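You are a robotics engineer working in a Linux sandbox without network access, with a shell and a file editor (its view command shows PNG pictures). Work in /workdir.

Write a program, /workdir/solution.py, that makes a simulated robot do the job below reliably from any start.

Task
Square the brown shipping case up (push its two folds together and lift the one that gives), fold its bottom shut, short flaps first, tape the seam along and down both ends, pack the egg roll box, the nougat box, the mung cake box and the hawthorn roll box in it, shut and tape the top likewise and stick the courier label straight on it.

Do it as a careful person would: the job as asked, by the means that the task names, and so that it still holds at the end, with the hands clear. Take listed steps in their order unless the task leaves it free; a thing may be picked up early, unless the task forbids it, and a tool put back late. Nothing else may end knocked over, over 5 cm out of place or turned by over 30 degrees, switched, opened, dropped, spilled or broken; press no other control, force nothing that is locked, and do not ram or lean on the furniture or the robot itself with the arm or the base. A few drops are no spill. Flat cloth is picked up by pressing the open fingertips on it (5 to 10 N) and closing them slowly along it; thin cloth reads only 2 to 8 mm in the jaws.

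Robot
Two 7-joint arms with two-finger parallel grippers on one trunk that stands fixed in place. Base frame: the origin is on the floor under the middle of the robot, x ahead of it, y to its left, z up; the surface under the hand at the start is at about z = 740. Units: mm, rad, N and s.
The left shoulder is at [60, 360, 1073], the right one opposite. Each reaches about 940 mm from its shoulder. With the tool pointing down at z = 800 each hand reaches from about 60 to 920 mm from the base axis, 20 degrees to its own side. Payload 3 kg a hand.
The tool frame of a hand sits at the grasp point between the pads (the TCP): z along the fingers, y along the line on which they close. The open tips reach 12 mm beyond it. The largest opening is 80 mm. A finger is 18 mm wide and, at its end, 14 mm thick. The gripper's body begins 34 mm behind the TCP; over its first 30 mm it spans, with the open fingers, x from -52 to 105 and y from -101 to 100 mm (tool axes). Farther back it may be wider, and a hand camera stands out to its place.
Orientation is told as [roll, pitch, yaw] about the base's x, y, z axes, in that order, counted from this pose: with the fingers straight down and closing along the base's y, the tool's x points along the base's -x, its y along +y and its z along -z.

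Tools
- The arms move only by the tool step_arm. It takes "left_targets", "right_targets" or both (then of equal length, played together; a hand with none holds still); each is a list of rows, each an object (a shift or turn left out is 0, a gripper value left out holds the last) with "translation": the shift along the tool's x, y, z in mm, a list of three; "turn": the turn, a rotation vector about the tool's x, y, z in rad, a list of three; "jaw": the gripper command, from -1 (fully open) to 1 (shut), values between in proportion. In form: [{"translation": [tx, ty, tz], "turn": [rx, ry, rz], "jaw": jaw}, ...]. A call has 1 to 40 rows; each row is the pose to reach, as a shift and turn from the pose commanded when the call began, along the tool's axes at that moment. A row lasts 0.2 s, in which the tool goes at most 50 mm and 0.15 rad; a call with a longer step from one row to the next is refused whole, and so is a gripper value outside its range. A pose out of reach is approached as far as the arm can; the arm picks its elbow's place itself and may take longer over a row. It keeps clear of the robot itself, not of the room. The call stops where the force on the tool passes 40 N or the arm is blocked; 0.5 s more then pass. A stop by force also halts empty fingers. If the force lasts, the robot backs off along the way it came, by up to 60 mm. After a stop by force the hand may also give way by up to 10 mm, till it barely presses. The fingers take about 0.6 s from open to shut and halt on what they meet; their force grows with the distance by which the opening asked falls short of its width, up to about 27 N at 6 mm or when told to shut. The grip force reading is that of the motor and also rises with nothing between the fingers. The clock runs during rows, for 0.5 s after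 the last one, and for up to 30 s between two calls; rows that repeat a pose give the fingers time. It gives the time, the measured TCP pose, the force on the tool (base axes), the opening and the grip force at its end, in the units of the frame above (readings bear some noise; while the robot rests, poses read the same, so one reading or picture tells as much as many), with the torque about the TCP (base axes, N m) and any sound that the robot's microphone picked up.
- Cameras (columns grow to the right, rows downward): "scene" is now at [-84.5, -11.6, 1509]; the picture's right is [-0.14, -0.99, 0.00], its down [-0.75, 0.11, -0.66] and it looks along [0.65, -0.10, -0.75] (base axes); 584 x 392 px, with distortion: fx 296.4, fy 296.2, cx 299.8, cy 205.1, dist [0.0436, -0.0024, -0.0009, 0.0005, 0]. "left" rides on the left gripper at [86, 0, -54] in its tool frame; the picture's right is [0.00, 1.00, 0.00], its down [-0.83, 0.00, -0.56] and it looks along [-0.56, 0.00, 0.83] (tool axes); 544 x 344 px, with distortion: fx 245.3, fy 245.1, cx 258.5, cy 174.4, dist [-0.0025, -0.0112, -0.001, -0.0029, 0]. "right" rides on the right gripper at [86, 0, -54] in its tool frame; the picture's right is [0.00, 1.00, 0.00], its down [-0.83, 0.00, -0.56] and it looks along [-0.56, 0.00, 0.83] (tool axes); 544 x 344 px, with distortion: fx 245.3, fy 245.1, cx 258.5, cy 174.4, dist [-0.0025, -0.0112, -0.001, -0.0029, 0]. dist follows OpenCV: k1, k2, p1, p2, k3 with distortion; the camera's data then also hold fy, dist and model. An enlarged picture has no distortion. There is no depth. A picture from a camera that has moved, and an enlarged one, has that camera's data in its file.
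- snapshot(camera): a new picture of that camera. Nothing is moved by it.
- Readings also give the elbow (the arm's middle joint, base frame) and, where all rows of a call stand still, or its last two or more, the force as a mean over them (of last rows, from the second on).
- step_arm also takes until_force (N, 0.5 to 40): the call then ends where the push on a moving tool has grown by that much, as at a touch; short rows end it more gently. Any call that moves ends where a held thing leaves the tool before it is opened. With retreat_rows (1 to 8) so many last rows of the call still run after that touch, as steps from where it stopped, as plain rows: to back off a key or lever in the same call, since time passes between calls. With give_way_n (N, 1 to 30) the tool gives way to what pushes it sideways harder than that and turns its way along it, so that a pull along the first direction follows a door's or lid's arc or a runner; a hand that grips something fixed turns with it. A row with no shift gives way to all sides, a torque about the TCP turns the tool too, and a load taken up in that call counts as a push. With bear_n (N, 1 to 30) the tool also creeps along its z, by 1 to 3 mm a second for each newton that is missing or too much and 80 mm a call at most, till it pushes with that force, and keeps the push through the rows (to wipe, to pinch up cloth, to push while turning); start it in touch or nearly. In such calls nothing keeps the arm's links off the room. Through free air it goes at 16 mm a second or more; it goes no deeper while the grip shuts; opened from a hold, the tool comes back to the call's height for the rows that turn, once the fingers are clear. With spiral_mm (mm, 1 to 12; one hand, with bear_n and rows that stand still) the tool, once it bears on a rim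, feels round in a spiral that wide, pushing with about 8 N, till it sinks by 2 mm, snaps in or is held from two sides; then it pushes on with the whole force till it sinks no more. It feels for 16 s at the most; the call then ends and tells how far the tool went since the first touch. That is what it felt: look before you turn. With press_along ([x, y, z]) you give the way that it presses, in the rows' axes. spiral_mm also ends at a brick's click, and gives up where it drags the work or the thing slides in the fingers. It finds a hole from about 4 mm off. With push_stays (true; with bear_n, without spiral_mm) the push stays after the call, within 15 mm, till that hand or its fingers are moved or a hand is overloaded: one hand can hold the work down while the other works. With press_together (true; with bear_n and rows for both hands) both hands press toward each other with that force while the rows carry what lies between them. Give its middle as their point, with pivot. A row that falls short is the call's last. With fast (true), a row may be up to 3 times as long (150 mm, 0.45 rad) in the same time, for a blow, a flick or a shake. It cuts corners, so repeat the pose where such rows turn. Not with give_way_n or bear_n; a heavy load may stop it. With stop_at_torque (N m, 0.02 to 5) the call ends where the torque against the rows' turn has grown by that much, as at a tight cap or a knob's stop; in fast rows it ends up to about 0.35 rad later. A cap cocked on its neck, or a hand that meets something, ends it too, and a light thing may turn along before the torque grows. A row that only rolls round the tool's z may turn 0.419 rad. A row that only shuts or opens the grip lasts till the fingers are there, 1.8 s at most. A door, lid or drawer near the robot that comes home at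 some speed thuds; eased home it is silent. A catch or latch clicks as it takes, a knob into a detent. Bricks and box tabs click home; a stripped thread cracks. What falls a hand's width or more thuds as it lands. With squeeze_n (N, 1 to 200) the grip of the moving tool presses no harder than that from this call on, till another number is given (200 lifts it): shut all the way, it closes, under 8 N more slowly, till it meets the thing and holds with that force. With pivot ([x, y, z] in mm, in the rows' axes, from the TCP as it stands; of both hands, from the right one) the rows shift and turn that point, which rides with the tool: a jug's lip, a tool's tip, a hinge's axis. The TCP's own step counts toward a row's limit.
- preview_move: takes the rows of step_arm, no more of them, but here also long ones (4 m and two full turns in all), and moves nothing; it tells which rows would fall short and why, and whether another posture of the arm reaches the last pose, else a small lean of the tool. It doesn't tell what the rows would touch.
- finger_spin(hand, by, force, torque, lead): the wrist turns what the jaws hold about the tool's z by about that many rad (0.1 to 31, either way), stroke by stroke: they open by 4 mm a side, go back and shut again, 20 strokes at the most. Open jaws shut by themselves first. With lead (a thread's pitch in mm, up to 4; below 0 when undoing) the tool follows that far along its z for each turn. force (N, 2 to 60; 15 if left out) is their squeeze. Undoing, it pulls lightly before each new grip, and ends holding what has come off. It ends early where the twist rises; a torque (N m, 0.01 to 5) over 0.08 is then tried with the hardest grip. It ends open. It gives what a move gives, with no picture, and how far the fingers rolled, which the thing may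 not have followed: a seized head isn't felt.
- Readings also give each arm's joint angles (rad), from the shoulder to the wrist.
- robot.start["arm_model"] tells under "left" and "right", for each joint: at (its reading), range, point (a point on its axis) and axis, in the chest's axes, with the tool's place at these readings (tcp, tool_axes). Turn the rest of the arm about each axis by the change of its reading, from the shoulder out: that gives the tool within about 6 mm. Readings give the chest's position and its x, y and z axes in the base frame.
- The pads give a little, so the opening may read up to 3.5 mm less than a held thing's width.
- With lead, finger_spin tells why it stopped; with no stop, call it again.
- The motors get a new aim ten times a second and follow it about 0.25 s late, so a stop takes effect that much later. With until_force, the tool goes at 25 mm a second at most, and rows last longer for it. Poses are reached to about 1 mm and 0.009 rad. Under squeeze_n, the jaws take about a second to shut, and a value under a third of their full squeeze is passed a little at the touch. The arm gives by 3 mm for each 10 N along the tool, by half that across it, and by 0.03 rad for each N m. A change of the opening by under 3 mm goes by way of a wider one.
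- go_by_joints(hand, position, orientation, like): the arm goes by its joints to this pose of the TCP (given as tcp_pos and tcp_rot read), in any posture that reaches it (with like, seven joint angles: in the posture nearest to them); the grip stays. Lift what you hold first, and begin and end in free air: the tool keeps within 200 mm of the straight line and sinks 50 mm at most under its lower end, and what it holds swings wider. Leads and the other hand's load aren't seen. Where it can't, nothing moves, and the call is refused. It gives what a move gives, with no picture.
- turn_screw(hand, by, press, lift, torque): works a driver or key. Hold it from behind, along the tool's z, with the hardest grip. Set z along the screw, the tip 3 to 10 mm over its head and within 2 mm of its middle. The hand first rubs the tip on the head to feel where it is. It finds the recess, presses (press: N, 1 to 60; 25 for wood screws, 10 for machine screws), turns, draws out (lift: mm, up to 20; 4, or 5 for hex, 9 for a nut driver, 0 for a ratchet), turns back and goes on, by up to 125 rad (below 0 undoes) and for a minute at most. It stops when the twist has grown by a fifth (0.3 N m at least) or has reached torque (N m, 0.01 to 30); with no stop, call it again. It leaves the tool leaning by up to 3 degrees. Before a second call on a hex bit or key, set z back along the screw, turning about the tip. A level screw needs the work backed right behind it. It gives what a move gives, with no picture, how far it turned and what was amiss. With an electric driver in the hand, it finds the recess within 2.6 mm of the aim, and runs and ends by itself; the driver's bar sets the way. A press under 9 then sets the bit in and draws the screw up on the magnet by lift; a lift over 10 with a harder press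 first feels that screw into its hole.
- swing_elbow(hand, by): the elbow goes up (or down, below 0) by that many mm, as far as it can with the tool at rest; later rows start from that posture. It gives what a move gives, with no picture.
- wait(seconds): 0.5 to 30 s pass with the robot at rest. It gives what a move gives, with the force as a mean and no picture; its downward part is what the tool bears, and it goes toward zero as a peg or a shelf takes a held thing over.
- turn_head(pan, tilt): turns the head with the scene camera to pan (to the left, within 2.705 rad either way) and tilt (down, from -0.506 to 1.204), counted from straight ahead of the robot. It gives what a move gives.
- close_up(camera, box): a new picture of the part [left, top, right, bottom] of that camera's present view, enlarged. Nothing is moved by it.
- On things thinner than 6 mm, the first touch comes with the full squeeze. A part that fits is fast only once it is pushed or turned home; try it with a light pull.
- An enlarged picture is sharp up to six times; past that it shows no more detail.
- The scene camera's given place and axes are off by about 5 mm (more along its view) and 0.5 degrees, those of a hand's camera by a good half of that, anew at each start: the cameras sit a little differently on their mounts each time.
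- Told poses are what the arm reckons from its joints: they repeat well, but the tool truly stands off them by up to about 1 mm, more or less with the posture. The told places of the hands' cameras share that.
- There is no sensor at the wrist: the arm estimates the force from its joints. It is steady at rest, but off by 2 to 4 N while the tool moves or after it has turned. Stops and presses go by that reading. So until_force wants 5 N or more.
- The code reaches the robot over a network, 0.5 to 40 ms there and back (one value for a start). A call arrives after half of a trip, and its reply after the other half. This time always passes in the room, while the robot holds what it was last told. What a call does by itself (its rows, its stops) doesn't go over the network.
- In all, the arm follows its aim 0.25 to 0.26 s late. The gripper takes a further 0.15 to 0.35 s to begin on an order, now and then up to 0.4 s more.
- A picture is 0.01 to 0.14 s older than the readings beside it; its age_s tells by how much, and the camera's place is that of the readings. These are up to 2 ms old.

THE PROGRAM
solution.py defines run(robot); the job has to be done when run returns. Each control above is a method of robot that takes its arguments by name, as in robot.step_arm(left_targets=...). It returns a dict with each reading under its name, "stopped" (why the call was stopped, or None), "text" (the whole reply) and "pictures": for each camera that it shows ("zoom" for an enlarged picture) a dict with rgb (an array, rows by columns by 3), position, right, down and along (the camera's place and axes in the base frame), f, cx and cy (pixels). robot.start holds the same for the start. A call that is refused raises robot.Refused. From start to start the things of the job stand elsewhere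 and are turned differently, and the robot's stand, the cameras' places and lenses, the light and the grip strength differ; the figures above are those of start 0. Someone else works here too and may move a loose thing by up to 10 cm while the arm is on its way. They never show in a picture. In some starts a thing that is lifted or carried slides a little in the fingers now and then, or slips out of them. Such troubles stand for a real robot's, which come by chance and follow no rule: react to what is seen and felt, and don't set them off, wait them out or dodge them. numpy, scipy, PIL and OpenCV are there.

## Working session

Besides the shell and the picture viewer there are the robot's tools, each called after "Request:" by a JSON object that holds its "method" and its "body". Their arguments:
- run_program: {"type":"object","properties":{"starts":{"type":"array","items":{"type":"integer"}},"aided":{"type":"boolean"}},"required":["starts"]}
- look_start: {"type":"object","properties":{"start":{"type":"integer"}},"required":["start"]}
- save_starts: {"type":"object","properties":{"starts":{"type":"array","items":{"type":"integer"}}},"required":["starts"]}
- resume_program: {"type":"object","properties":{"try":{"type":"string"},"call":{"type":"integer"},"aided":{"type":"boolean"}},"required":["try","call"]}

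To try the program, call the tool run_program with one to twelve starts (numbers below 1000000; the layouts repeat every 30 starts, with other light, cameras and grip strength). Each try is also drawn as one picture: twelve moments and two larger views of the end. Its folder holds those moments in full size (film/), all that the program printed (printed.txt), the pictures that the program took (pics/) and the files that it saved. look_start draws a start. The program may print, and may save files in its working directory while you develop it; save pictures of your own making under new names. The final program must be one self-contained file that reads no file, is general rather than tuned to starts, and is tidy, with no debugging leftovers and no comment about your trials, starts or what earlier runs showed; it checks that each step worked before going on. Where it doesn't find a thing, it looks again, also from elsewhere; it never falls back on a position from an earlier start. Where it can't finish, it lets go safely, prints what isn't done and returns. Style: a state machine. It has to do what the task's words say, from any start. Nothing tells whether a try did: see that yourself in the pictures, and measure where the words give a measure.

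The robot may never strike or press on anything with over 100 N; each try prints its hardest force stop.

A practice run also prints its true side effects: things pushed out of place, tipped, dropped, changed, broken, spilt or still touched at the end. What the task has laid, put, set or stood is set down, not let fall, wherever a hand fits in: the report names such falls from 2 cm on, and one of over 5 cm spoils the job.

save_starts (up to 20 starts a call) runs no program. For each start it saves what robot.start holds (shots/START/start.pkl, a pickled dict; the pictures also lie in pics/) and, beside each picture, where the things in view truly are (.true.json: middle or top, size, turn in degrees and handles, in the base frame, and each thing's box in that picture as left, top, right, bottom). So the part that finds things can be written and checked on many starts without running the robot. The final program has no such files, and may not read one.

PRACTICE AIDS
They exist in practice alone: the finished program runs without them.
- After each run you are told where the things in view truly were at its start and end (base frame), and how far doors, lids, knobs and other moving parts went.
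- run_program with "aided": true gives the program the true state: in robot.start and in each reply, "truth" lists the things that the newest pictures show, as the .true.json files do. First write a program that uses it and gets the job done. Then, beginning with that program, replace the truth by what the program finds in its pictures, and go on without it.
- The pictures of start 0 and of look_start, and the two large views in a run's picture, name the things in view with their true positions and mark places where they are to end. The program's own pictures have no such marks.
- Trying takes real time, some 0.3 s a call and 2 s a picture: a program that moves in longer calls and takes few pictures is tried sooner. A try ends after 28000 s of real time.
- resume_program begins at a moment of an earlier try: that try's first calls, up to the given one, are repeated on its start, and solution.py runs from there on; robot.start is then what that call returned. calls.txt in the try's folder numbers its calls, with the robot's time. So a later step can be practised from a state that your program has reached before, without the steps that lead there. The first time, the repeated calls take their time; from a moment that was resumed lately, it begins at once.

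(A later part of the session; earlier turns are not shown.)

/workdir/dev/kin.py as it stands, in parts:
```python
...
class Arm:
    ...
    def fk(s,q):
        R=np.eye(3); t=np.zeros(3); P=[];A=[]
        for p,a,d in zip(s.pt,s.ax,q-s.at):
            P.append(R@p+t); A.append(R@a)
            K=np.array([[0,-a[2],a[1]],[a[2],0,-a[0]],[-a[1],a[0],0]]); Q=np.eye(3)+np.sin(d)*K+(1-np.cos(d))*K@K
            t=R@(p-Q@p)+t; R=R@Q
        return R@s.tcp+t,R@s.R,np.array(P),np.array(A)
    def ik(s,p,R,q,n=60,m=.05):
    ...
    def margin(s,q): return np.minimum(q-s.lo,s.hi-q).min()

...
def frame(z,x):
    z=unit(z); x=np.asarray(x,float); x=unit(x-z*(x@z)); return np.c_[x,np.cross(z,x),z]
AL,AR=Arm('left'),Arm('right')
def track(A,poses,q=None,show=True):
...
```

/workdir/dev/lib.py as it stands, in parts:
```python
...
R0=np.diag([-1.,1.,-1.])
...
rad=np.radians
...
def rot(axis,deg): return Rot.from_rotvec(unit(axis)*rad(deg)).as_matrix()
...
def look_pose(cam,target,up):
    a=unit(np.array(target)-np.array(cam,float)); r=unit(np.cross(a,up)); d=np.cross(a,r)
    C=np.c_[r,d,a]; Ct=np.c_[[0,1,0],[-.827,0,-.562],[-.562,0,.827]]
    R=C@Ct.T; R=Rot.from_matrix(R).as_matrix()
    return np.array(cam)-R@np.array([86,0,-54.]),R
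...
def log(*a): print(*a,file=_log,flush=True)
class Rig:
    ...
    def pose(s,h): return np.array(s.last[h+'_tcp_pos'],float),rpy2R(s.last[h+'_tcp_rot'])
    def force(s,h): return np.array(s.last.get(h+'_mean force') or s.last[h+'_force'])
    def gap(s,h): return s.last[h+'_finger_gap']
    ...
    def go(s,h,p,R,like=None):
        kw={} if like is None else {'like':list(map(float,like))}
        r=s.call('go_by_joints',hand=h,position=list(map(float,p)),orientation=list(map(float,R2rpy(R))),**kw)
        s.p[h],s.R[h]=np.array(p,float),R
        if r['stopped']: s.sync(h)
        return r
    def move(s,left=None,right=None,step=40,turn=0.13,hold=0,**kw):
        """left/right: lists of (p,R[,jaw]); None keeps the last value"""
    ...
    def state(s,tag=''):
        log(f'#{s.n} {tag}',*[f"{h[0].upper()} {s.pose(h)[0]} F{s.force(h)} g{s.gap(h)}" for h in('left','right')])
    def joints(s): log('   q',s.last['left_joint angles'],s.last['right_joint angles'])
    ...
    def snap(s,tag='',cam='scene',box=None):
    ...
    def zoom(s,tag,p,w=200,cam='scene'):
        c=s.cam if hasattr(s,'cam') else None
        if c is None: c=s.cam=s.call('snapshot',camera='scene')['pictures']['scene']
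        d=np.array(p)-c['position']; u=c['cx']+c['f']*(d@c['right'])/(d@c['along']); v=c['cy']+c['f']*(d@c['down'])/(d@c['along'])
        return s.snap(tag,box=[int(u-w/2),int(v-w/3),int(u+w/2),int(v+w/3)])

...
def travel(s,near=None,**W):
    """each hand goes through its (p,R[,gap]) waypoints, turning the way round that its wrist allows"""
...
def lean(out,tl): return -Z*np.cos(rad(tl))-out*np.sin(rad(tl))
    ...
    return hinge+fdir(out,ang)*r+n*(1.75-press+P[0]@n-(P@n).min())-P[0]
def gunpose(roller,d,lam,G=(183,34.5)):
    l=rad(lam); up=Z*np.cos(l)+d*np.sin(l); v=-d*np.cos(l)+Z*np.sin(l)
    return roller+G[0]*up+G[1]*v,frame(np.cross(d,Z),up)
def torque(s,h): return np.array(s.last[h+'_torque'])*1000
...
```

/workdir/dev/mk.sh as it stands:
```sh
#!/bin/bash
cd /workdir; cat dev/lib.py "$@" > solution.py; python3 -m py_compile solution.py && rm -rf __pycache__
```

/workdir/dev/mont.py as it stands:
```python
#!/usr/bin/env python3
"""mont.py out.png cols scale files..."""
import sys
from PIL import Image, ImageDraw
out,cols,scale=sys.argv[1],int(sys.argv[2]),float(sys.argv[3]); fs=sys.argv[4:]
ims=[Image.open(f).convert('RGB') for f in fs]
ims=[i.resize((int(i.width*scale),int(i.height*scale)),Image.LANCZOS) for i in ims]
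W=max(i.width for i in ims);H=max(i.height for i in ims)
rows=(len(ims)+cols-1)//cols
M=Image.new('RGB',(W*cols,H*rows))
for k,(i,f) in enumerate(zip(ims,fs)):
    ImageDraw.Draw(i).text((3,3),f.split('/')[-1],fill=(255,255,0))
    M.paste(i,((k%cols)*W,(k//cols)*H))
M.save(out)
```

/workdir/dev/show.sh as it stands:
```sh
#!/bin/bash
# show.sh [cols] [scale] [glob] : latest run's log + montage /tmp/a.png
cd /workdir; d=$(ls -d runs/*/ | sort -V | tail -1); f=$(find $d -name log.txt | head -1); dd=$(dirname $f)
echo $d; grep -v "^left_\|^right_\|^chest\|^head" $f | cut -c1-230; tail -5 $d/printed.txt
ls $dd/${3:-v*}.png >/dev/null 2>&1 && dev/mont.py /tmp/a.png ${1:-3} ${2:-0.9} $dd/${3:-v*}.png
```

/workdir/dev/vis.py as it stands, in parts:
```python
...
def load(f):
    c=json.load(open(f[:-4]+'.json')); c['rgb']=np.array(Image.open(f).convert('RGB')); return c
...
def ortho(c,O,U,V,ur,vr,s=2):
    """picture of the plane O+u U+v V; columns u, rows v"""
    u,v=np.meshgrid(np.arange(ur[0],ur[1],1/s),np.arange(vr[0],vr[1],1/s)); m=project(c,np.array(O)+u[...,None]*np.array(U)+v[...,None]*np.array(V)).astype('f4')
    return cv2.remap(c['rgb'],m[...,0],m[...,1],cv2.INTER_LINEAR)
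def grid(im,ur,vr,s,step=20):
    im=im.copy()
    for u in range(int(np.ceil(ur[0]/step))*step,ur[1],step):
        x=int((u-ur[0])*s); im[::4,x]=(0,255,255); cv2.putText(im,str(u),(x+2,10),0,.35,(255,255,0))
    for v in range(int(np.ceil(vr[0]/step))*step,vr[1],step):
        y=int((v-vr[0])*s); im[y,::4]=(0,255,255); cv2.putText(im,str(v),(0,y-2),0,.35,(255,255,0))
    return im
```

View /tmp/a.png

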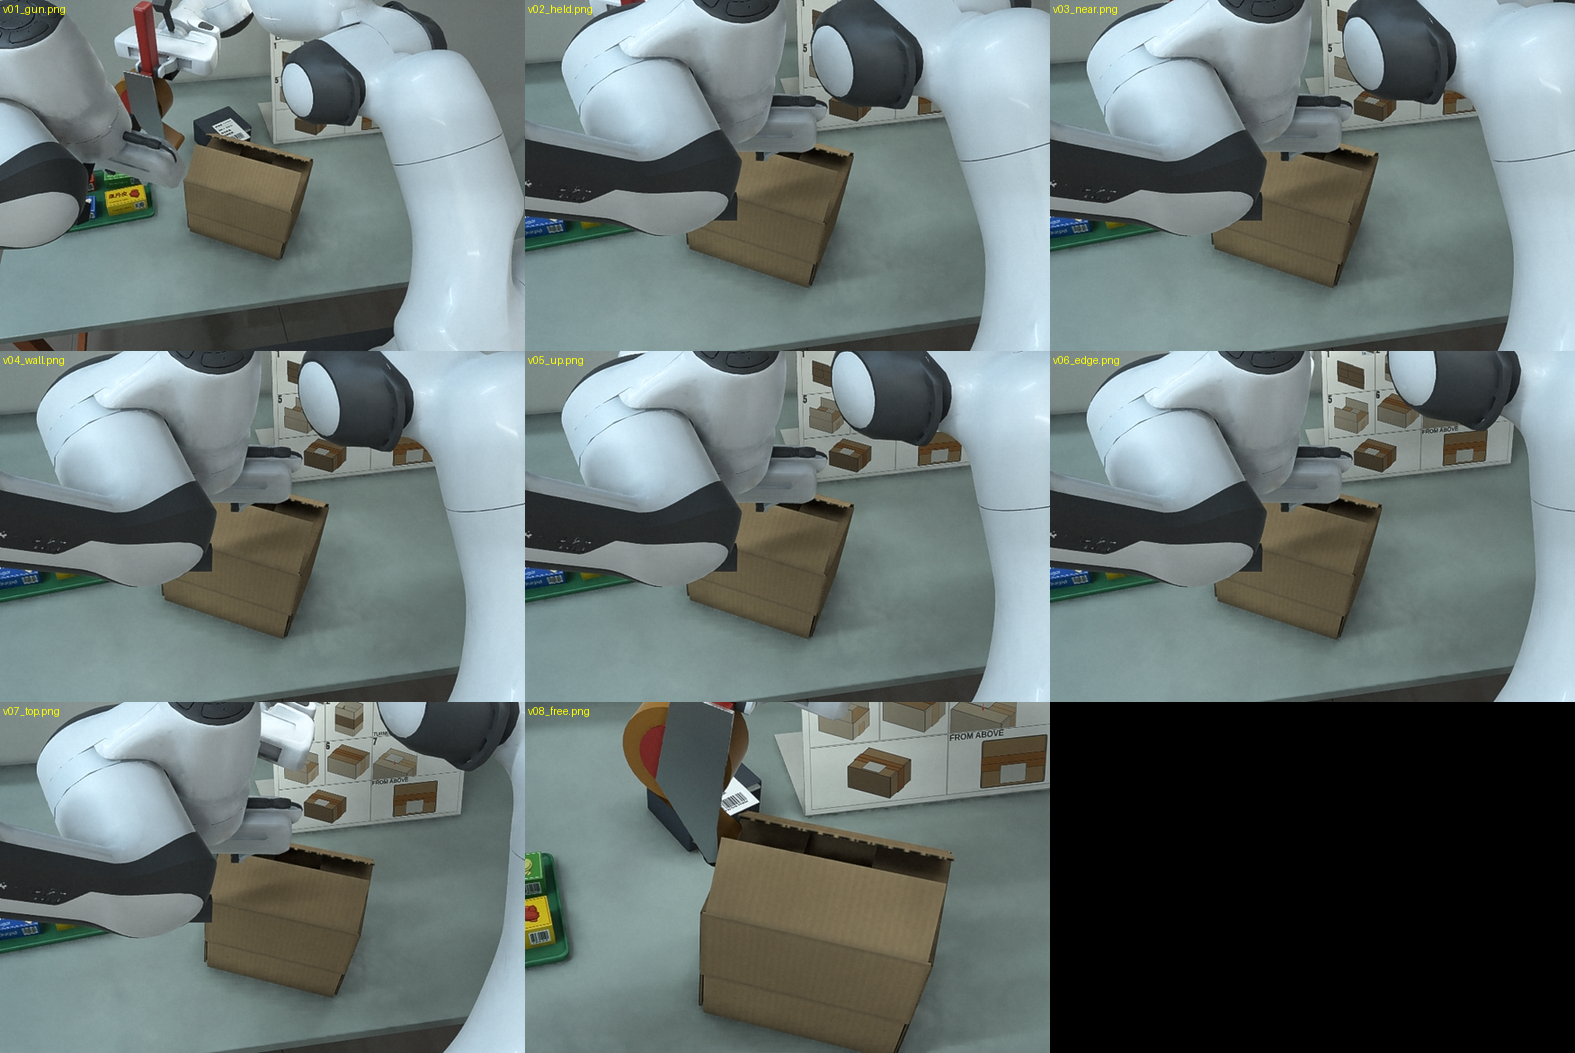

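```bash
cd /workdir; cat > dev/k2.py <<'E'
from kin import *
def azv(a): return np.array([np.cos(rad(a)),np.sin(rad(a)),0.])
def gun(roller,d,lam):
    l=rad(lam); up=Z*np.cos(l)+d*np.sin(l); v=-d*np.cos(l)+Z*np.sin(l)
    return roller+183*up+34.5*v,frame(np.cross(d,Z),up)
def family(A,p,R,q,sg,n=14):
    out=[]; prev=None
    for i in range(n*3):
        x,Q,P,Ax=A.fk(q); J=np.r_[np.cross(Ax,x-P).T/300,Ax.T]; v=np.linalg.svd(J)[2][-1]
        if prev is None: v=v*np.sign(v[2])*sg
        elif v@prev<0: v=-v
        prev=v; q,ok=A.ik(p,R,q+.1*v)
        if i%3==2: out.append(q); print(ok,q,'m%.2f'%A.margin(q),A.fk(q)[2][3].round())
    return out
if __name__=='__main__':
  a=azv(-120); H=np.array([460,-164,918.75])
  p,R=gun(H-140*a-35*Z,a,0); q,ok=AR.ik(p,R,np.array([0.356,0.792,-0.124,1.288,1.182,2.271,0.883]))
  F=family(AR,p,R,q,1,9)
  for q in F[2:9:2]:
    print(); track(AR,[gun(H-113*a+12*Z,a,10),gun(H-20*a+12*Z,a,15),gun(H+113*a+12*Z,a,50),gun(H+126*a-55*Z,a,60)],q)
E
cd dev; python3 k2.py
```

```text
True [0.22 0.79 0.1  1.3  1.08 2.18 0.93] m0.94 [ 334. -291. 1237.]
True [0.07 0.81 0.32 1.31 0.97 2.1  0.97] m0.92 [ 341. -314. 1234.]
True [-0.07  0.85  0.54  1.32  0.86  2.03  1.02] m0.87 [ 347. -338. 1227.]
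True [-0.2   0.92  0.74  1.34  0.73  1.95  1.09] m0.80 [ 354. -362. 1215.]
True [-0.31  1.02  0.94  1.35  0.6   1.88  1.16] m0.71 [ 361. -386. 1196.]
True [-0.4   1.14  1.12  1.37  0.45  1.81  1.25] m0.58 [ 368. -408. 1171.]
True [-0.46  1.29  1.29  1.38  0.3   1.76  1.36] m0.44 [ 373. -425. 1139.]
True [-0.49  1.44  1.44  1.39  0.13  1.73  1.47] m0.28 [ 376. -436. 1103.]
True [-0.5   1.61  1.59  1.39 -0.04  1.73  1.58] m0.12 [ 377. -439. 1064.]

ok  [-0.21  0.65  0.57  1.53  0.88  2.08  0.81] m1.04 elbow [ 311. -367. 1282.] wrist [ 660. -231. 1165.]
ok  [-0.39  0.43  0.55  1.82  0.8   2.18  0.54] m0.94 elbow [ 257. -394. 1331.] wrist [ 611. -317. 1178.]
ok  [-0.73  0.2   0.47  2.17  0.35  2.31 -0.54] m0.81 elbow [ 185. -422. 1368.] wrist [ 510. -492. 1158.]
ok  [-0.77  0.37  0.45  2.22  0.2   2.12 -0.78] m0.81 elbow [ 216. -462. 1341.] wrist [ 494. -519. 1070.]

ok  [-0.52  0.86  1.03  1.57  0.64  1.91  0.98] m0.87 elbow [ 328. -430. 1247.] wrist [ 657. -237. 1153.]
ok  [-0.83  0.67  1.11  1.86  0.62  1.99  0.74] m1.06 elbow [ 267. -476. 1297.] wrist [ 605. -327. 1164.]
ok  [-1.52  0.57  1.31  2.2   0.28  2.18 -0.15] m0.83 elbow [ 150. -545. 1327.] wrist [ 495. -518. 1141.]
ok  [-1.48  0.77  1.15  2.24  0.05  2.06 -0.33] m0.80 elbow [ 158. -597. 1275.] wrist [ 477. -549. 1051.]

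ok  [-0.67  1.22  1.4   1.6   0.32  1.75  1.22] m0.51 elbow [ 346. -485. 1169.] wrist [ 654. -243. 1132.]
ok  [-1.02  1.18  1.48  1.9   0.3   1.78  1.1 ] m0.55 elbow [ 285. -567. 1187.] wrist [ 599. -337. 1135.]
ok  [-1.66  1.41  1.55  2.24  0.05  2.05  0.57] m0.32 elbow [ 113. -679. 1121.] wrist [ 480. -543. 1086.]
ok  [-1.73  1.55  1.4   2.23 -0.18  2.11  0.35] m0.18 elbow [  91. -685. 1066.] wrist [ 462. -574. 1001.]

ok  [-0.69  1.61  1.68  1.61 -0.02  1.7   1.51] m0.12 elbow [ 356. -498. 1069.] wrist [ 653. -244. 1107.]
ok  [-1.01  1.67  1.69  1.92 -0.03  1.72  1.46] m0.06 elbow [ 297. -584. 1051.] wrist [ 599. -338. 1103.]
ok  [-1.66  1.67  1.59  2.24 -0.03  2.05  0.78] m0.06 elbow [ 113. -681. 1043.] wrist [ 480. -543. 1067.]
ok  [-1.75  1.67  1.42  2.22 -0.21  2.13  0.45] m0.06 elbow [  86. -683. 1029.] wrist [ 462. -575.  991.]
```

```bash
cd /workdir; cat > dev/e11.py <<'E'
def run(robot):
    g=Rig(robot); V=[470,-200,880]
    a=azv(-120); b=np.cross(Z,a); H=np.array([460,-164,918.75])
    G=lambda x,z,lam:gunpose(H+x*a+z*Z+4*b,a,lam)
    g.go('right',*G(-170,0,0),like=[-.4,1.2,1.18,1.3,.45,1.81,1.25]); g.joints(); log(g.last['right_elbow'])
    def hold(z,yaw,x=45,y=0,tl=25):
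        o=rot(Z,yaw)@-b; R=frame(lean(o,tl),o); return H+x*a+y*b+z*Z-R@[8,0,12],R,80
    r=g.travel(left=[hold(100,38,y=-60),hold(75,38),hold(48,38)]); g.joints()
    if 'out of reach' in r['text']: g.zoom('x',V,400); return
    g.move(left=[hold(30,32),hold(5,26),hold(-2,26)],step=5,hold=3); g.zoom('held',V,300); g.joints()
    g.move(right=[G(-150,-35,0),G(-135,-35,0)],step=20,hold=2); g.state('near');log(g.torque('right')); g.joints()
    g.move(right=[G(-121,-35,0)],step=3,hold=3); g.zoom('wall',V,300);log(g.torque('right'))
    g.move(right=[G(-121,-4,0)],step=5,hold=3); g.state('up');log(g.torque('right'))
    g.move(right=[G(-110-12*np.cos(rad(t)),-1.5+12*np.sin(rad(t)),t/9) for t in range(15,91,15)],step=4,hold=3); g.zoom('edge',V,300);log(g.torque('right'))
    g.move(right=[G(-40,10.5,10)],step=8,hold=3); g.zoom('top',V,300);log(g.torque('right')); g.joints()
    g.move(left=[hold(60,26),hold(100,26,y=-150)]); g.travel(left=[([330,200,1100],R0)]); g.zoom('free',V,200)
E
dev/mk.sh dev/e11.py; sed -n 86,92p runs/031_start0/calls.txt
```

```text
86 156.2 s step_arm
87 158.7 s step_arm
88 165.6 s step_arm
89 165.6 s snapshot
90 165.7 s close_up
91 167.4 s step_arm
92 168.2 s step_arm
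```

Request:
{"method": "resume_program", "body": {"try": "031_start0", "call": 90, "aided": true}}

```text
start 0: the program ran to its end; ended at 193 s after 16 calls; force stops 0; side effects: order gun is still touched; picture: runs/032_start0/film.png
truly, at the start (base frame, mm): brown shipping case middle [445.0, -214.0, 742.0], turned -74.0 degrees; egg roll box middle [613.0, 237.0, 767.0], turned -82.0 degrees; brown shipping case inside top [402.0, -226.0, 818.0], turned -74.0 degrees; nougat box middle [530.0, 229.0, 763.0], turned -87.0 degrees; mung cake box middle [624.0, 119.0, 765.0], turned -88.0 degrees; hawthorn roll box middle [541.0, 111.0, 766.0], turned -83.0 degrees; courier label middle [695.0, -169.0, 815.0], turned -65.0 degrees; brown shipping case back wall middle [485.0, -358.0, 751.0], turned to 178.0 degrees (shut 90.0, open 0.0); brown shipping case back top flap middle [571.0, -334.0, 751.0], turned to 0.0 degrees (shut 90.0, open 0.0); brown shipping case back bottom flap middle [399.0, -382.0, 751.0], turned to 0.0 degrees (shut 90.0, open 0.0); green order tray middle [577.0, 174.0, 746.0], turned -175.0 degrees; brown shipping case front top flap middle [530.0, -190.0, 742.0], turned to 0.0 degrees (shut 90.0, open 0.0); brown shipping case left wall middle [435.0, -180.0, 748.0], turned to 2.0 degrees (shut 90.0, open 0.0); brown shipping case front bottom flap middle [359.0, -237.0, 742.0], turned to 0.0 degrees (shut 90.0, open 0.0); brown shipping case left top flap middle [517.0, -157.0, 748.0], turned to 0.0 degrees (shut 90.0, open 0.0); brown shipping case left bottom flap middle [354.0, -202.0, 748.0], turned to 0.0 degrees (shut 90.0, open 0.0)
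truly, at the end (base frame, mm): brown shipping case middle [392.0, -122.0, 866.0], turned -120.0 degrees; egg roll box middle [613.0, 237.0, 767.0], turned -82.0 degrees; brown shipping case inside top [458.0, -161.0, 911.0], turned -120.0 degrees; nougat box middle [530.0, 229.0, 763.0], turned -87.0 degrees; mung cake box middle [624.0, 119.0, 765.0], turned -88.0 degrees; hawthorn roll box middle [541.0, 111.0, 766.0], turned -83.0 degrees; courier label middle [695.0, -169.0, 815.0], turned -65.0 degrees; red tape gun middle [496.0, -109.0, 1083.0], turned 64.0 degrees; brown shipping case back bottom flap middle [489.0, -186.0, 919.0], turned to 86.2 degrees (shut 90.0, open 0.0); brown shipping case left bottom flap middle [492.0, -99.0, 913.0], turned to 89.6 degrees (shut 90.0, open 0.0); brown shipping case front bottom flap middle [425.0, -141.0, 920.0], turned to 86.0 degrees (shut 90.0, open 0.0); brown shipping case right bottom flap middle [421.0, -228.0, 913.0], turned to 89.6 degrees (shut 90.0, open 0.0); brown shipping case left wall middle [512.0, -66.0, 866.0], turned to 87.4 degrees (shut 90.0, open 0.0); brown shipping case back wall middle [522.0, -204.0, 866.0], turned to 92.6 degrees (shut 90.0, open 0.0); brown shipping case right wall middle [401.0, -261.0, 866.0], turned to 87.4 degrees (shut 90.0, open 0.0); brown shipping case left top flap middle [512.0, -66.0, 781.0], turned to -0.5 degrees (shut 90.0, open 0.0)
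truly, parts that move: brown shipping case back wall turns from 90 (shut) to 0 (open) degrees: 178 at the start, 92.5 to 178 on the way, 92.6 at the end; brown shipping case back top flap turns from 90 (shut) to 0 (open) degrees: 0 at the start, -7.5 to 0 on the way, -7.5 at the end; brown shipping case back bottom flap turns from 90 (shut) to 0 (open) degrees: 0 at the start, 0 to 88.2 on the way, 86.2 at the end; brown shipping case front top flap turns from 90 (shut) to 0 (open) degrees: 0 at the start, 0 to 2.5 on the way, 2.5 at the end; brown shipping case left wall turns from 90 (shut) to 0 (open) degrees: 2 at the start, 2 to 87.5 on the way, 87.4 at the end; brown shipping case front bottom flap turns from 90 (shut) to 0 (open) degrees: 0 at the start, 0 to 89.1 on the way, 86 at the end; brown shipping case left top flap turns from 90 (shut) to 0 (open) degrees: 0 at the start, -0.5 to 0 on the way, -0.5 at the end; brown shipping case left bottom flap turns from 90 (shut) to 0 (open) degrees: 0 at the start, 0 to 89.7 on the way, 89.6 at the end
solution.py:165: UserWarning: Gimbal lock detected. Setting third angle to zero since it is not possible to uniquely determine all angles.
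  g.go('right',*G(-170,0,0),like=[-.4,1.2,1.18,1.3,.45,1.81,1.25]); g.joints(); log(g.last['right_elbow'])
```

```bash
cd /workdir; dev/show.sh 3 0.9
```

```text
runs/032_start0/
   q [0.932, -0.606, -0.065, 2.714, -0.206, 0.75, 0.478] [-0.283, 1.155, 1.108, 1.19, 0.499, 1.871, 1.326]
[371.9, -374.0, 1167.0]
   q [0.887, 0.426, 0.19, 1.777, -0.644, 0.883, 1.595] [-0.283, 1.152, 1.107, 1.194, 0.501, 1.869, 1.326]
#5 held L [ 440.1 -203.8  935.9] F[-0.3 -1.1 10.5] g79.5 R [ 565.7   11.4 1101.7] F[ 1.9  3.5 -5.1] g21.8
     case [392.0, -123.0, 866.0] -120.0 90 bBf=87 btf=-7 bw=93 fBf=88 lBf=90 lw=87 rBf=90 rtf=1 rw=87
   q [0.852, 0.466, 0.188, 1.859, -0.728, 0.677, 1.484] [-0.283, 1.152, 1.107, 1.192, 0.501, 1.869, 1.326]
#6 near L [ 440.  -203.8  935.4] F[-0.5 -0.6  9.8] g79.7 R [ 548.   -19.3 1066.6] F[ 1.8  4.3 -4. ] g21.8
[-300.  -50.  340.]
   q [0.852, 0.466, 0.188, 1.859, -0.728, 0.675, 1.484] [-0.387, 1.112, 1.08, 1.368, 0.485, 1.84, 1.227]
#8 wall L [ 440.  -204.   935.5] F[-0.7 -0.9  9.4] g79.7 R [ 541.8  -30.7 1066.5] F[ 1.2  4.3 -5.9] g21.8
     case [392.0, -123.0, 866.0] -120.0 90 bBf=88 btf=-7 bw=93 fBf=89 lBf=90 lw=87 rBf=90 rtf=1 rw=87
[150.  70. 190.]
#9 up L [ 439.9 -204.   935.3] F[-0.4 -1.   9.4] g79.7 R [ 541.4  -31.6 1097.6] F[ 1.7  3.8 -4. ] g21.8
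[-280.  -60.  240.]
#11 edge L [ 439.9 -204.   935.1] F[ 0.7 -0.1  8.5] g79.7 R [ 519.5  -68.7 1115.3] F[ 0.7  3.  -3.5] g21.8
     case [392.0, -123.0, 866.0] -120.0 90 bBf=88 btf=-7 bw=93 fBf=89 lBf=90 lw=87 rBf=90 rtf=1 rw=87
[-300.   10.  230.]
#13 top L [ 439.9 -203.9  935.1] F[-0.2 -0.2  8.1] g79.7 R [ 484.3 -128.9 1115.6] F[ 1.2  2.9 -3.5] g21.8
     case [392.0, -123.0, 866.0] -120.0 90 bBf=88 btf=-7 bw=93 fBf=89 lBf=90 lw=87 rBf=90 rtf=1 rw=87
[-390.  -10.  200.]
   q [0.853, 0.468, 0.188, 1.859, -0.728, 0.677, 1.485] [-0.819, 0.895, 1.243, 1.78, 0.515, 1.874, 0.99]
  SOUND 14 heard rip
#16 free L [ 329.4  199.6 1099.4] F[ 1.1 -1.3  1.4] g79.9 R [ 484.5 -129.3 1116.3] F[2.  4.3 1.2] g21.8
     case [392.0, -122.0, 866.0] -120.0 90 bBf=86 bw=93 fBf=86 lBf=90 ltf=-0 lw=87 rBf=90 rw=87
solution.py:165: UserWarning: Gimbal lock detected. Setting third angle to zero since it is not possible to uniquely determine all angles.
  g.go('right',*G(-170,0,0),like=[-.4,1.2,1.18,1.3,.45,1.81,1.25]); g.joints(); log(g.last['right_elbow'])
```

View /tmp/a.png

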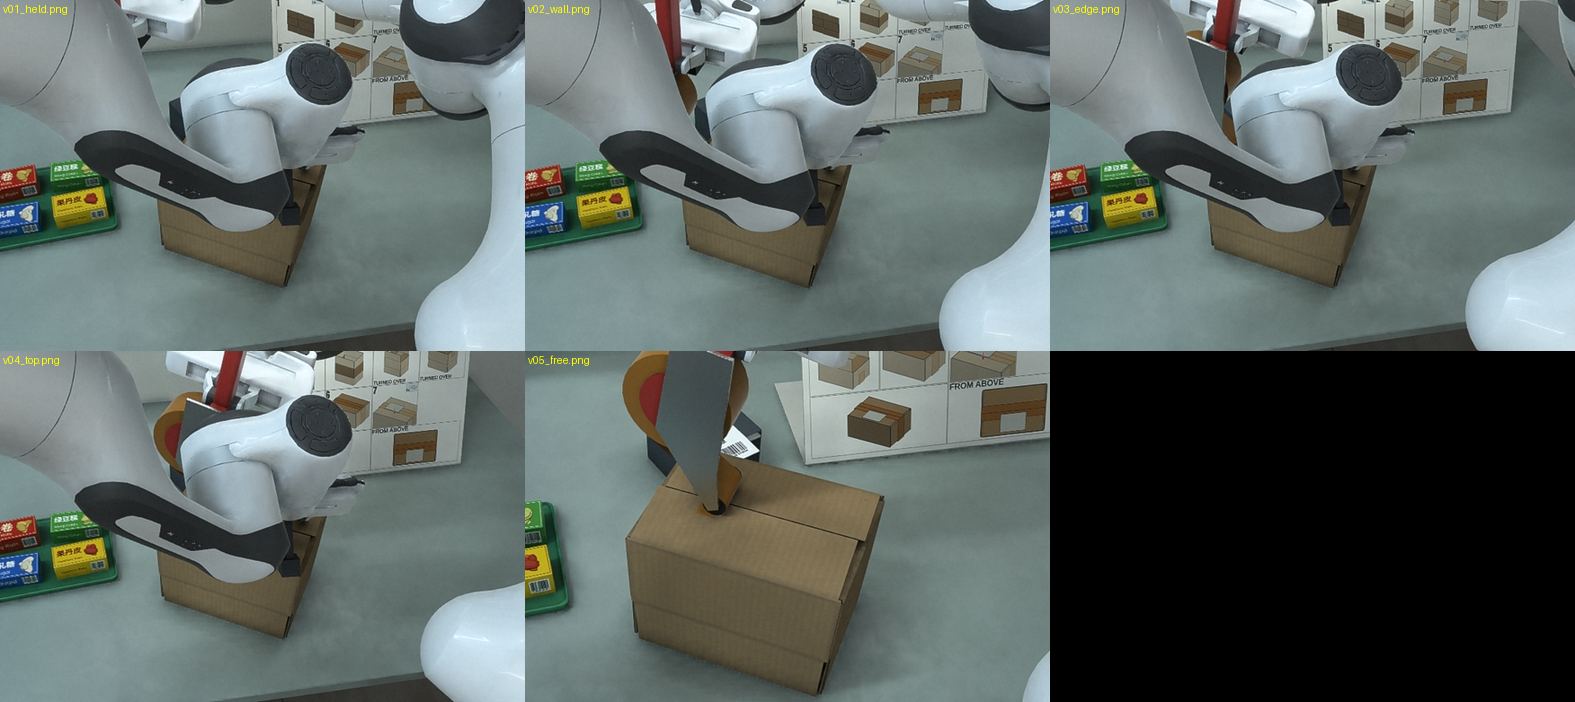

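```bash
cd /workdir
cat > /tmp/t.py <<'E'
import sys; sys.path.insert(0,'/workdir/dev')
from vis import *
y=np.radians(-19.7); u=np.array([np.cos(y),np.sin(y),0]); v=np.array([-u[1],u[0],0])
ur,vr=(40,140),(0,100); out=[]
for f,z in(('003',797),('006',797),('008',797),('011',797)):
    c=load(f'/workdir/runs/005_start0/pics/{f}_zoom.png'); print(c['position'])
    out.append(grid(ortho(c,[510.5,-619.5,z],u,-v,ur,vr,4),ur,vr,4,10))
Image.fromarray(np.hstack(out)).save('/tmp/a.png')
import glob
for s in range(6):
    for f in glob.glob(f'/workdir/shots/{s}/pics/*scene.true.json'):
        for t in json.load(open(f))['things']:
            if 'gun' in t['name']: print(s,t)
E
python3 /tmp/t.py
```

```text
[473.6, -618.5, 1120.4]
[585.8, -706.2, 1000.8]
[590.2, -559.6, 899.5]
[590.4, -850.7, 900.8]
1 {'name': 'red tape gun', 'centre': [534.0, -469.0, 769.0], 'size': [307.0, 125.0, 58.0], 'yaw': -11.0, 'tilt': 0, 'foot_top_z': [740.0, 798.0], 'handles': [[439.0, -468.0, 769.0]], 'box': [434, 178, 477, 256]}
2 {'name': 'red tape gun', 'centre': [550.0, -521.0, 769.0], 'size': [307.0, 125.0, 58.0], 'yaw': 6.0, 'tilt': 0, 'foot_top_z': [740.0, 798.0], 'handles': [[459.0, -548.0, 769.0]], 'box': [392, 173, 445, 239]}
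4 {'name': 'red tape gun', 'centre': [429.0, -558.0, 769.0], 'size': [307.0, 125.0, 58.0], 'yaw': 3.0, 'tilt': 0, 'foot_top_z': [740.0, 798.0], 'handles': [[336.0, -580.0, 769.0]], 'box': [439, 153, 510, 244]}
```

View /tmp/a.png

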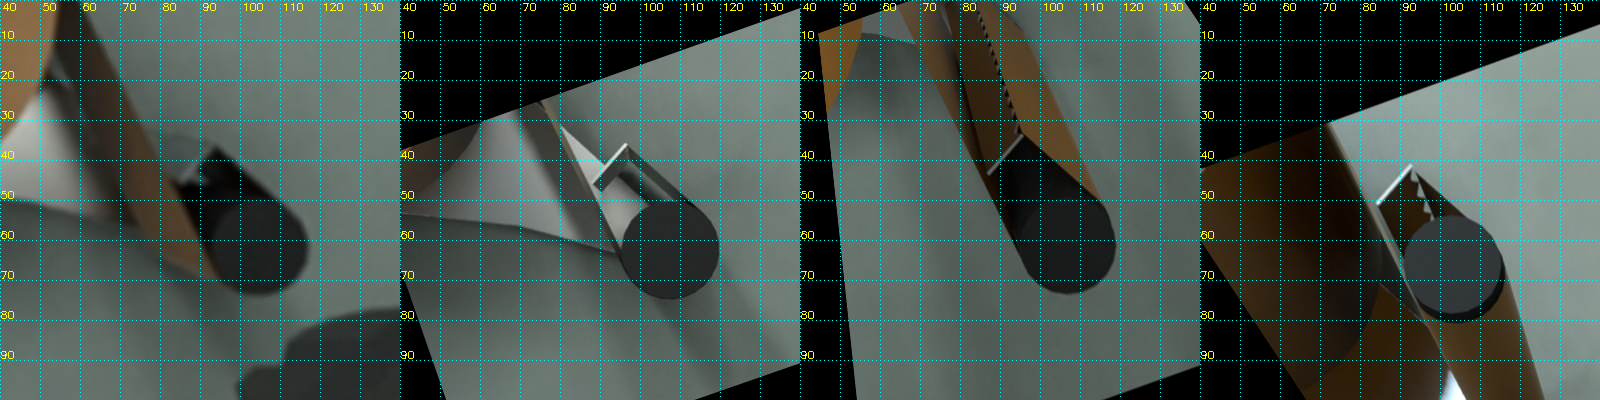

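```bash
cd /workdir; sed -i 's/G=(183,34.5)/G=(180,36)/' dev/lib.py
cat > dev/e11.py <<'E'
def run(robot):
    g=Rig(robot); V=[470,-200,880]
    a=azv(-120); b=np.cross(Z,a); H=np.array([459,-163.5,918.75])
    G=lambda x,z,lam:gunpose(H+x*a+z*Z,a,lam)
    def hold(z,yaw,x=45,y=0,tl=25):
        o=rot(Z,yaw)@-b; R=frame(lean(o,tl),o); return H+x*a+y*b+z*Z-R@[8,0,12],R,80
    def st(t): g.state(t); log('     T',g.torque('right'))
    g.move(right=[G(-135,-40,0)],left=hold(-3.5,26),step=3,hold=3); st('near')
    for x in(-124,-120):
        g.move(right=[G(x,-40,0)],step=3,hold=3); st(f'wall{x}')
    g.move(right=[G(-120,-22,0)],step=3,hold=3); st('up')
    g.move(right=[G(-120,-4,0)],step=3,hold=3); st('up')
    g.move(right=[G(-110-10*np.cos(rad(t)),-1.5+11*np.sin(rad(t)),t/9) for t in range(15,91,15)],step=3,hold=3); st('edge')
    g.move(right=[G(-75,9.5,10)],step=5,hold=3); st('top')
    g.move(right=[G(-40,9.5,10)],step=5,hold=3); st('top')
    g.move(left=[hold(60,26),hold(100,26,y=-150)]); g.travel(left=[([330,200,1100],R0)]); g.zoom('free',V,160)
    g.travel(left=[look_pose([560,130,1000],H-90*a,Z)]); g.snap('l','left',[150,80,370,240])
E
dev/mk.sh dev/e11.py
```

```text
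(no output)
```

Request:
{"method": "resume_program", "body": {"try": "032_start0", "call": 96, "aided": true}}

```text
start 0: the program ran to its end; ended at 206 s after 14 calls; force stops 0; side effects: order gun is still touched; picture: runs/033_start0/film.png
truly, at the start (base frame, mm): brown shipping case middle [445.0, -214.0, 742.0], turned -74.0 degrees; egg roll box middle [613.0, 237.0, 767.0], turned -82.0 degrees; brown shipping case inside top [402.0, -226.0, 818.0], turned -74.0 degrees; nougat box middle [530.0, 229.0, 763.0], turned -87.0 degrees; mung cake box middle [624.0, 119.0, 765.0], turned -88.0 degrees; hawthorn roll box middle [541.0, 111.0, 766.0], turned -83.0 degrees; courier label middle [695.0, -169.0, 815.0], turned -65.0 degrees; brown shipping case back wall middle [485.0, -358.0, 751.0], turned to 178.0 degrees (shut 90.0, open 0.0); brown shipping case back top flap middle [571.0, -334.0, 751.0], turned to 0.0 degrees (shut 90.0, open 0.0); brown shipping case back bottom flap middle [399.0, -382.0, 751.0], turned to 0.0 degrees (shut 90.0, open 0.0); green order tray middle [577.0, 174.0, 746.0], turned -175.0 degrees; brown shipping case front top flap middle [530.0, -190.0, 742.0], turned to 0.0 degrees (shut 90.0, open 0.0); brown shipping case left wall middle [435.0, -180.0, 748.0], turned to 2.0 degrees (shut 90.0, open 0.0); brown shipping case front bottom flap middle [359.0, -237.0, 742.0], turned to 0.0 degrees (shut 90.0, open 0.0); brown shipping case left top flap middle [517.0, -157.0, 748.0], turned to 0.0 degrees (shut 90.0, open 0.0); brown shipping case left bottom flap middle [354.0, -202.0, 748.0], turned to 0.0 degrees (shut 90.0, open 0.0)
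truly, at the end (base frame, mm): brown shipping case middle [391.0, -122.0, 866.0], turned -120.0 degrees; egg roll box middle [613.0, 237.0, 767.0], turned -82.0 degrees; brown shipping case inside top [458.0, -160.0, 911.0], turned -120.0 degrees; nougat box middle [530.0, 229.0, 763.0], turned -87.0 degrees; mung cake box middle [624.0, 119.0, 765.0], turned -88.0 degrees; hawthorn roll box middle [541.0, 111.0, 766.0], turned -83.0 degrees; courier label middle [695.0, -169.0, 815.0], turned -65.0 degrees; red tape gun middle [492.0, -104.0, 1079.0], turned 63.0 degrees; brown shipping case left wall middle [512.0, -66.0, 866.0], turned to 87.4 degrees (shut 90.0, open 0.0); brown shipping case left bottom flap middle [491.0, -99.0, 913.0], turned to 89.7 degrees (shut 90.0, open 0.0); brown shipping case left top flap middle [512.0, -66.0, 781.0], turned to -0.5 degrees (shut 90.0, open 0.0); brown shipping case front bottom flap middle [424.0, -141.0, 917.0], turned to 89.4 degrees (shut 90.0, open 0.0); brown shipping case back bottom flap middle [488.0, -185.0, 917.0], turned to 89.5 degrees (shut 90.0, open 0.0); green order tray middle [577.0, 174.0, 746.0], turned -175.0 degrees; brown shipping case right bottom flap middle [421.0, -228.0, 913.0], turned to 89.7 degrees (shut 90.0, open 0.0); brown shipping case back wall middle [521.0, -204.0, 866.0], turned to 92.6 degrees (shut 90.0, open 0.0)
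truly, parts that move: brown shipping case back wall turns from 90 (shut) to 0 (open) degrees: 178 at the start, 92.5 to 178 on the way, 92.6 at the end; brown shipping case back top flap turns from 90 (shut) to 0 (open) degrees: 0 at the start, 0 to 0 on the way, 0 at the end; brown shipping case back bottom flap turns from 90 (shut) to 0 (open) degrees: 0 at the start, 0 to 90.3 on the way, 89.5 at the end; brown shipping case front top flap turns from 90 (shut) to 0 (open) degrees: 0 at the start, 0 to 3.3 on the way, 3.1 at the end; brown shipping case left wall turns from 90 (shut) to 0 (open) degrees: 2 at the start, 2 to 87.5 on the way, 87.4 at the end; brown shipping case front bottom flap turns from 90 (shut) to 0 (open) degrees: 0 at the start, 0 to 90.3 on the way, 89.4 at the end; brown shipping case left top flap turns from 90 (shut) to 0 (open) degrees: 0 at the start, -0.5 to 0 on the way, -0.5 at the end; brown shipping case left bottom flap turns from 90 (shut) to 0 (open) degrees: 0 at the start, 0 to 90 on the way, 89.7 at the end
```

```bash
cd /workdir; dev/show.sh 2 1.3
```

```text
runs/033_start0/
#1 near L [ 439.2 -203.5  933.2] F[ 0.   1.  16.3] g79.5 R [ 544.5  -15.4 1058.8] F[ 0.6  2.2 -5.6] g21.8
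     T [-120.  210.  180.]
#2 wall-124 L [ 439.2 -203.6  933.2] F[ 0.3  1.5 17.1] g79.5 R [ 538.8  -23.9 1059.2] F[ 1.2  3.9 -4.4] g21.8
     T [-270.   40.  430.]
#3 wall-120 L [ 439.2 -203.6  933.2] F[ 0.   1.5 17.6] g79.5 R [ 537.3  -27.2 1059. ] F[ 2.1  2.9 -3.8] g21.8
     T [-270.  -10.  250.]
#4 up L [ 439.3 -203.7  933.2] F[ 0.9  1.6 17.1] g79.5 R [ 537.1  -28.  1077. ] F[ 1.9  3.  -6.3] g21.8
     T [-100.  170.  260.]
#5 up L [ 439.3 -203.7  933.2] F[ 0.9  1.6 17.2] g79.5 R [ 537.1  -27.9 1095.2] F[-0.2  3.5 -5.5] g21.8
     T [-240.  210.  200.]
#6 edge L [ 438.4 -203.2  933.2] F[ 1.8  0.1 16.7] g79.7 R [ 516.   -63.8 1111.5] F[ 1.6  3.5 -4.3] g21.8
     T [-360.   10.  370.]
#7 top L [ 438.4 -203.2  933.1] F[ 1.9  0.7 17.1] g79.7 R [ 498.1  -94.5 1111.4] F[ 0.8  4.4 -2.4] g21.8
     T [-390.   40.  280.]
#8 top L [ 438.3 -203.2  933.2] F[ 1.4  1.3 17.3] g79.7 R [ 481.1 -124.7 1111.2] F[ 2.   4.  -4.6] g21.8
     T [-280.   50.  430.]
  SOUND 9 heard rip
#12 free L [ 330.1  200.5 1097. ] F[ 0.4 -1.6  1.8] g79.9 R [ 481.1 -124.8 1112.4] F[ 1.2  3.2 -0.1] g21.8
     case [391.0, -122.0, 866.0] -120.0 90 bBf=90 bw=93 fBf=89 lBf=90 ltf=-0 lw=87 rBf=90 rw=87
#14 l L [541.7  59.4 927.1] F[2.6 0.5 3.3] g79.9 R [ 480.8 -124.7 1112.2] F[-0.3  3.9  0.2] g21.8
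     case [391.0, -122.0, 866.0] -120.0 90 bBf=90 bw=93 fBf=89 lBf=90 ltf=-0 lw=87 rBf=90
```

View /tmp/a.png

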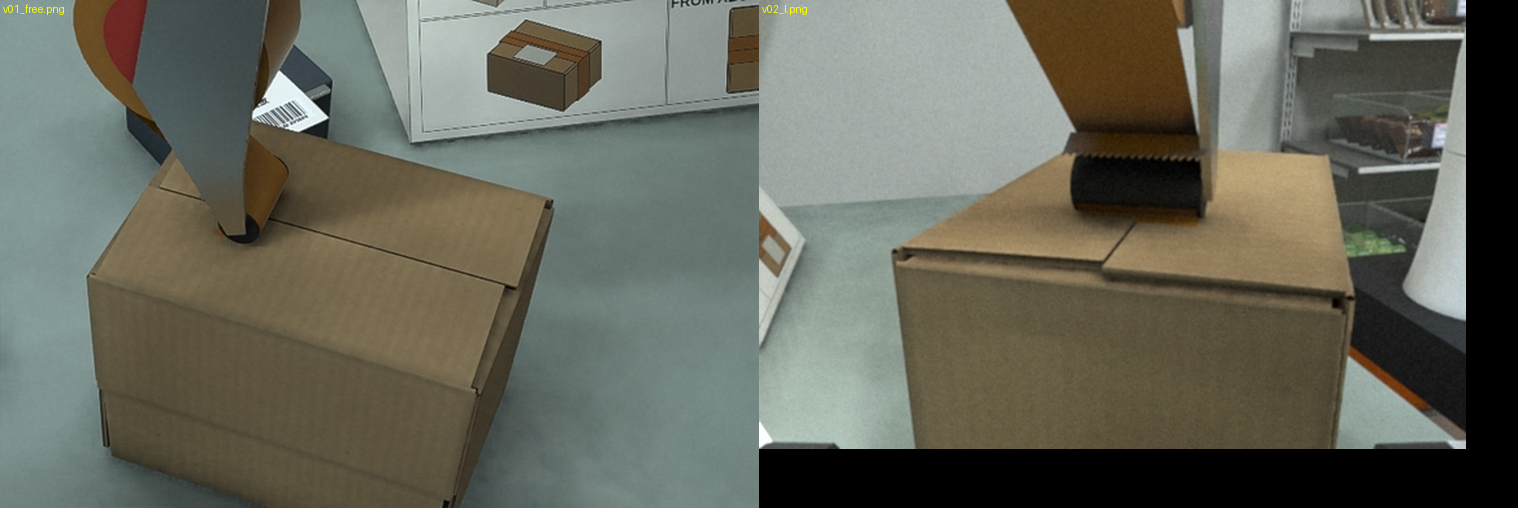

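```bash
cd /workdir; cat > dev/e11.py <<'E'
def run(robot):
    g=Rig(robot); V=[470,-200,880]
    a=azv(-120); b=np.cross(Z,a); H=np.array([459,-163.5,918.75])
    G=lambda x,z,lam:gunpose(H+x*a+z*Z,a,lam)
    def hold(z,yaw,x=45,y=0,tl=25):
        o=rot(Z,yaw)@-b; R=frame(lean(o,tl),o); return H+x*a+y*b+z*Z-R@[8,0,12],R,80
    def st(t):
        F=g.force('right'); log(g.n,t,'F a,b,z',np.array([F@a,F@b,F[2]]),'Tb',round(g.torque('right')@b),'gap',g.gap('right'),'L',g.force('left'),g.pose('left')[0])
    g.move(right=[G(-135,-40,0)],left=hold(-3.5,26),step=3,hold=3); st('near')
    for x in(-122,-119,-117,-115):
        g.move(right=[G(x,-40,0)],step=3,hold=3); st(f'wall{x}')
    g.move(right=[G(-115,-22,0)],step=3,hold=3); st('up')
    g.move(right=[G(-115,-4,0)],step=3,hold=3); st('up')
    g.move(right=[G(-108-7*np.cos(rad(t)),-2.5+9.5*np.sin(rad(t)),t/9) for t in range(15,91,15)],step=3,hold=3); st('edge')
    g.move(right=[G(-75,7,10)],step=5,hold=3); st('top')
    g.move(right=[G(-40,7,10)],step=5,hold=3); st('top')
    g.move(left=[hold(60,26),hold(100,26,y=-150)]); g.travel(left=[([330,200,1100],R0)]); g.zoom('free',V,160); st('free')
    g.travel(left=[look_pose([560,130,1000],H-90*a,Z)]); g.snap('l','left',[150,80,370,240])
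E
dev/mk.sh dev/e11.py
```

```text
(no output)
```

Request:
{"method": "resume_program", "body": {"try": "032_start0", "call": 96, "aided": true}}

```text
start 0: the program ran to its end; ended at 209 s after 16 calls; force stops 0; side effects: order gun is still touched; picture: runs/034_start0/film.png
truly, at the start (base frame, mm): brown shipping case middle [445.0, -214.0, 742.0], turned -74.0 degrees; egg roll box middle [613.0, 237.0, 767.0], turned -82.0 degrees; brown shipping case inside top [402.0, -226.0, 818.0], turned -74.0 degrees; nougat box middle [530.0, 229.0, 763.0], turned -87.0 degrees; mung cake box middle [624.0, 119.0, 765.0], turned -88.0 degrees; hawthorn roll box middle [541.0, 111.0, 766.0], turned -83.0 degrees; courier label middle [695.0, -169.0, 815.0], turned -65.0 degrees; brown shipping case back wall middle [485.0, -358.0, 751.0], turned to 178.0 degrees (shut 90.0, open 0.0); brown shipping case back top flap middle [571.0, -334.0, 751.0], turned to 0.0 degrees (shut 90.0, open 0.0); brown shipping case back bottom flap middle [399.0, -382.0, 751.0], turned to 0.0 degrees (shut 90.0, open 0.0); green order tray middle [577.0, 174.0, 746.0], turned -175.0 degrees; brown shipping case front top flap middle [530.0, -190.0, 742.0], turned to 0.0 degrees (shut 90.0, open 0.0); brown shipping case left wall middle [435.0, -180.0, 748.0], turned to 2.0 degrees (shut 90.0, open 0.0); brown shipping case front bottom flap middle [359.0, -237.0, 742.0], turned to 0.0 degrees (shut 90.0, open 0.0); brown shipping case left top flap middle [517.0, -157.0, 748.0], turned to 0.0 degrees (shut 90.0, open 0.0); brown shipping case left bottom flap middle [354.0, -202.0, 748.0], turned to 0.0 degrees (shut 90.0, open 0.0)
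truly, at the end (base frame, mm): brown shipping case middle [390.0, -122.0, 866.0], turned -120.0 degrees; egg roll box middle [613.0, 237.0, 767.0], turned -82.0 degrees; brown shipping case inside top [457.0, -161.0, 911.0], turned -120.0 degrees; nougat box middle [530.0, 229.0, 763.0], turned -87.0 degrees; mung cake box middle [624.0, 119.0, 765.0], turned -88.0 degrees; hawthorn roll box middle [541.0, 111.0, 766.0], turned -83.0 degrees; courier label middle [695.0, -169.0, 815.0], turned -65.0 degrees; red tape gun middle [492.0, -103.0, 1078.0], turned 64.0 degrees; brown shipping case left wall middle [511.0, -66.0, 866.0], turned to 87.4 degrees (shut 90.0, open 0.0); brown shipping case left bottom flap middle [491.0, -99.0, 913.0], turned to 90.0 degrees (shut 90.0, open 0.0); brown shipping case front bottom flap middle [424.0, -141.0, 917.0], turned to 90.3 degrees (shut 90.0, open 0.0); brown shipping case back bottom flap middle [487.0, -185.0, 916.0], turned to 90.3 degrees (shut 90.0, open 0.0); green order tray middle [577.0, 174.0, 746.0], turned -175.0 degrees; brown shipping case right bottom flap middle [420.0, -228.0, 913.0], turned to 90.0 degrees (shut 90.0, open 0.0); brown shipping case back wall middle [520.0, -204.0, 866.0], turned to 92.6 degrees (shut 90.0, open 0.0); brown shipping case front top flap middle [392.0, -123.0, 778.0], turned to 3.4 degrees (shut 90.0, open 0.0)
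truly, parts that move: brown shipping case back wall turns from 90 (shut) to 0 (open) degrees: 178 at the start, 92.6 to 178 on the way, 92.6 at the end; brown shipping case back top flap turns from 90 (shut) to 0 (open) degrees: 0 at the start, 0 to 0 on the way, 0 at the end; brown shipping case back bottom flap turns from 90 (shut) to 0 (open) degrees: 0 at the start, 0 to 90.3 on the way, 90.3 at the end; brown shipping case front top flap turns from 90 (shut) to 0 (open) degrees: 0 at the start, 0 to 3.5 on the way, 3.4 at the end; brown shipping case left wall turns from 90 (shut) to 0 (open) degrees: 2 at the start, 2 to 87.4 on the way, 87.4 at the end; brown shipping case front bottom flap turns from 90 (shut) to 0 (open) degrees: 0 at the start, 0 to 90.3 on the way, 90.3 at the end; brown shipping case left top flap turns from 90 (shut) to 0 (open) degrees: 0 at the start, -0.5 to 0 on the way, -0.5 at the end; brown shipping case left bottom flap turns from 90 (shut) to 0 (open) degrees: 0 at the start, 0 to 90 on the way, 90 at the end
```

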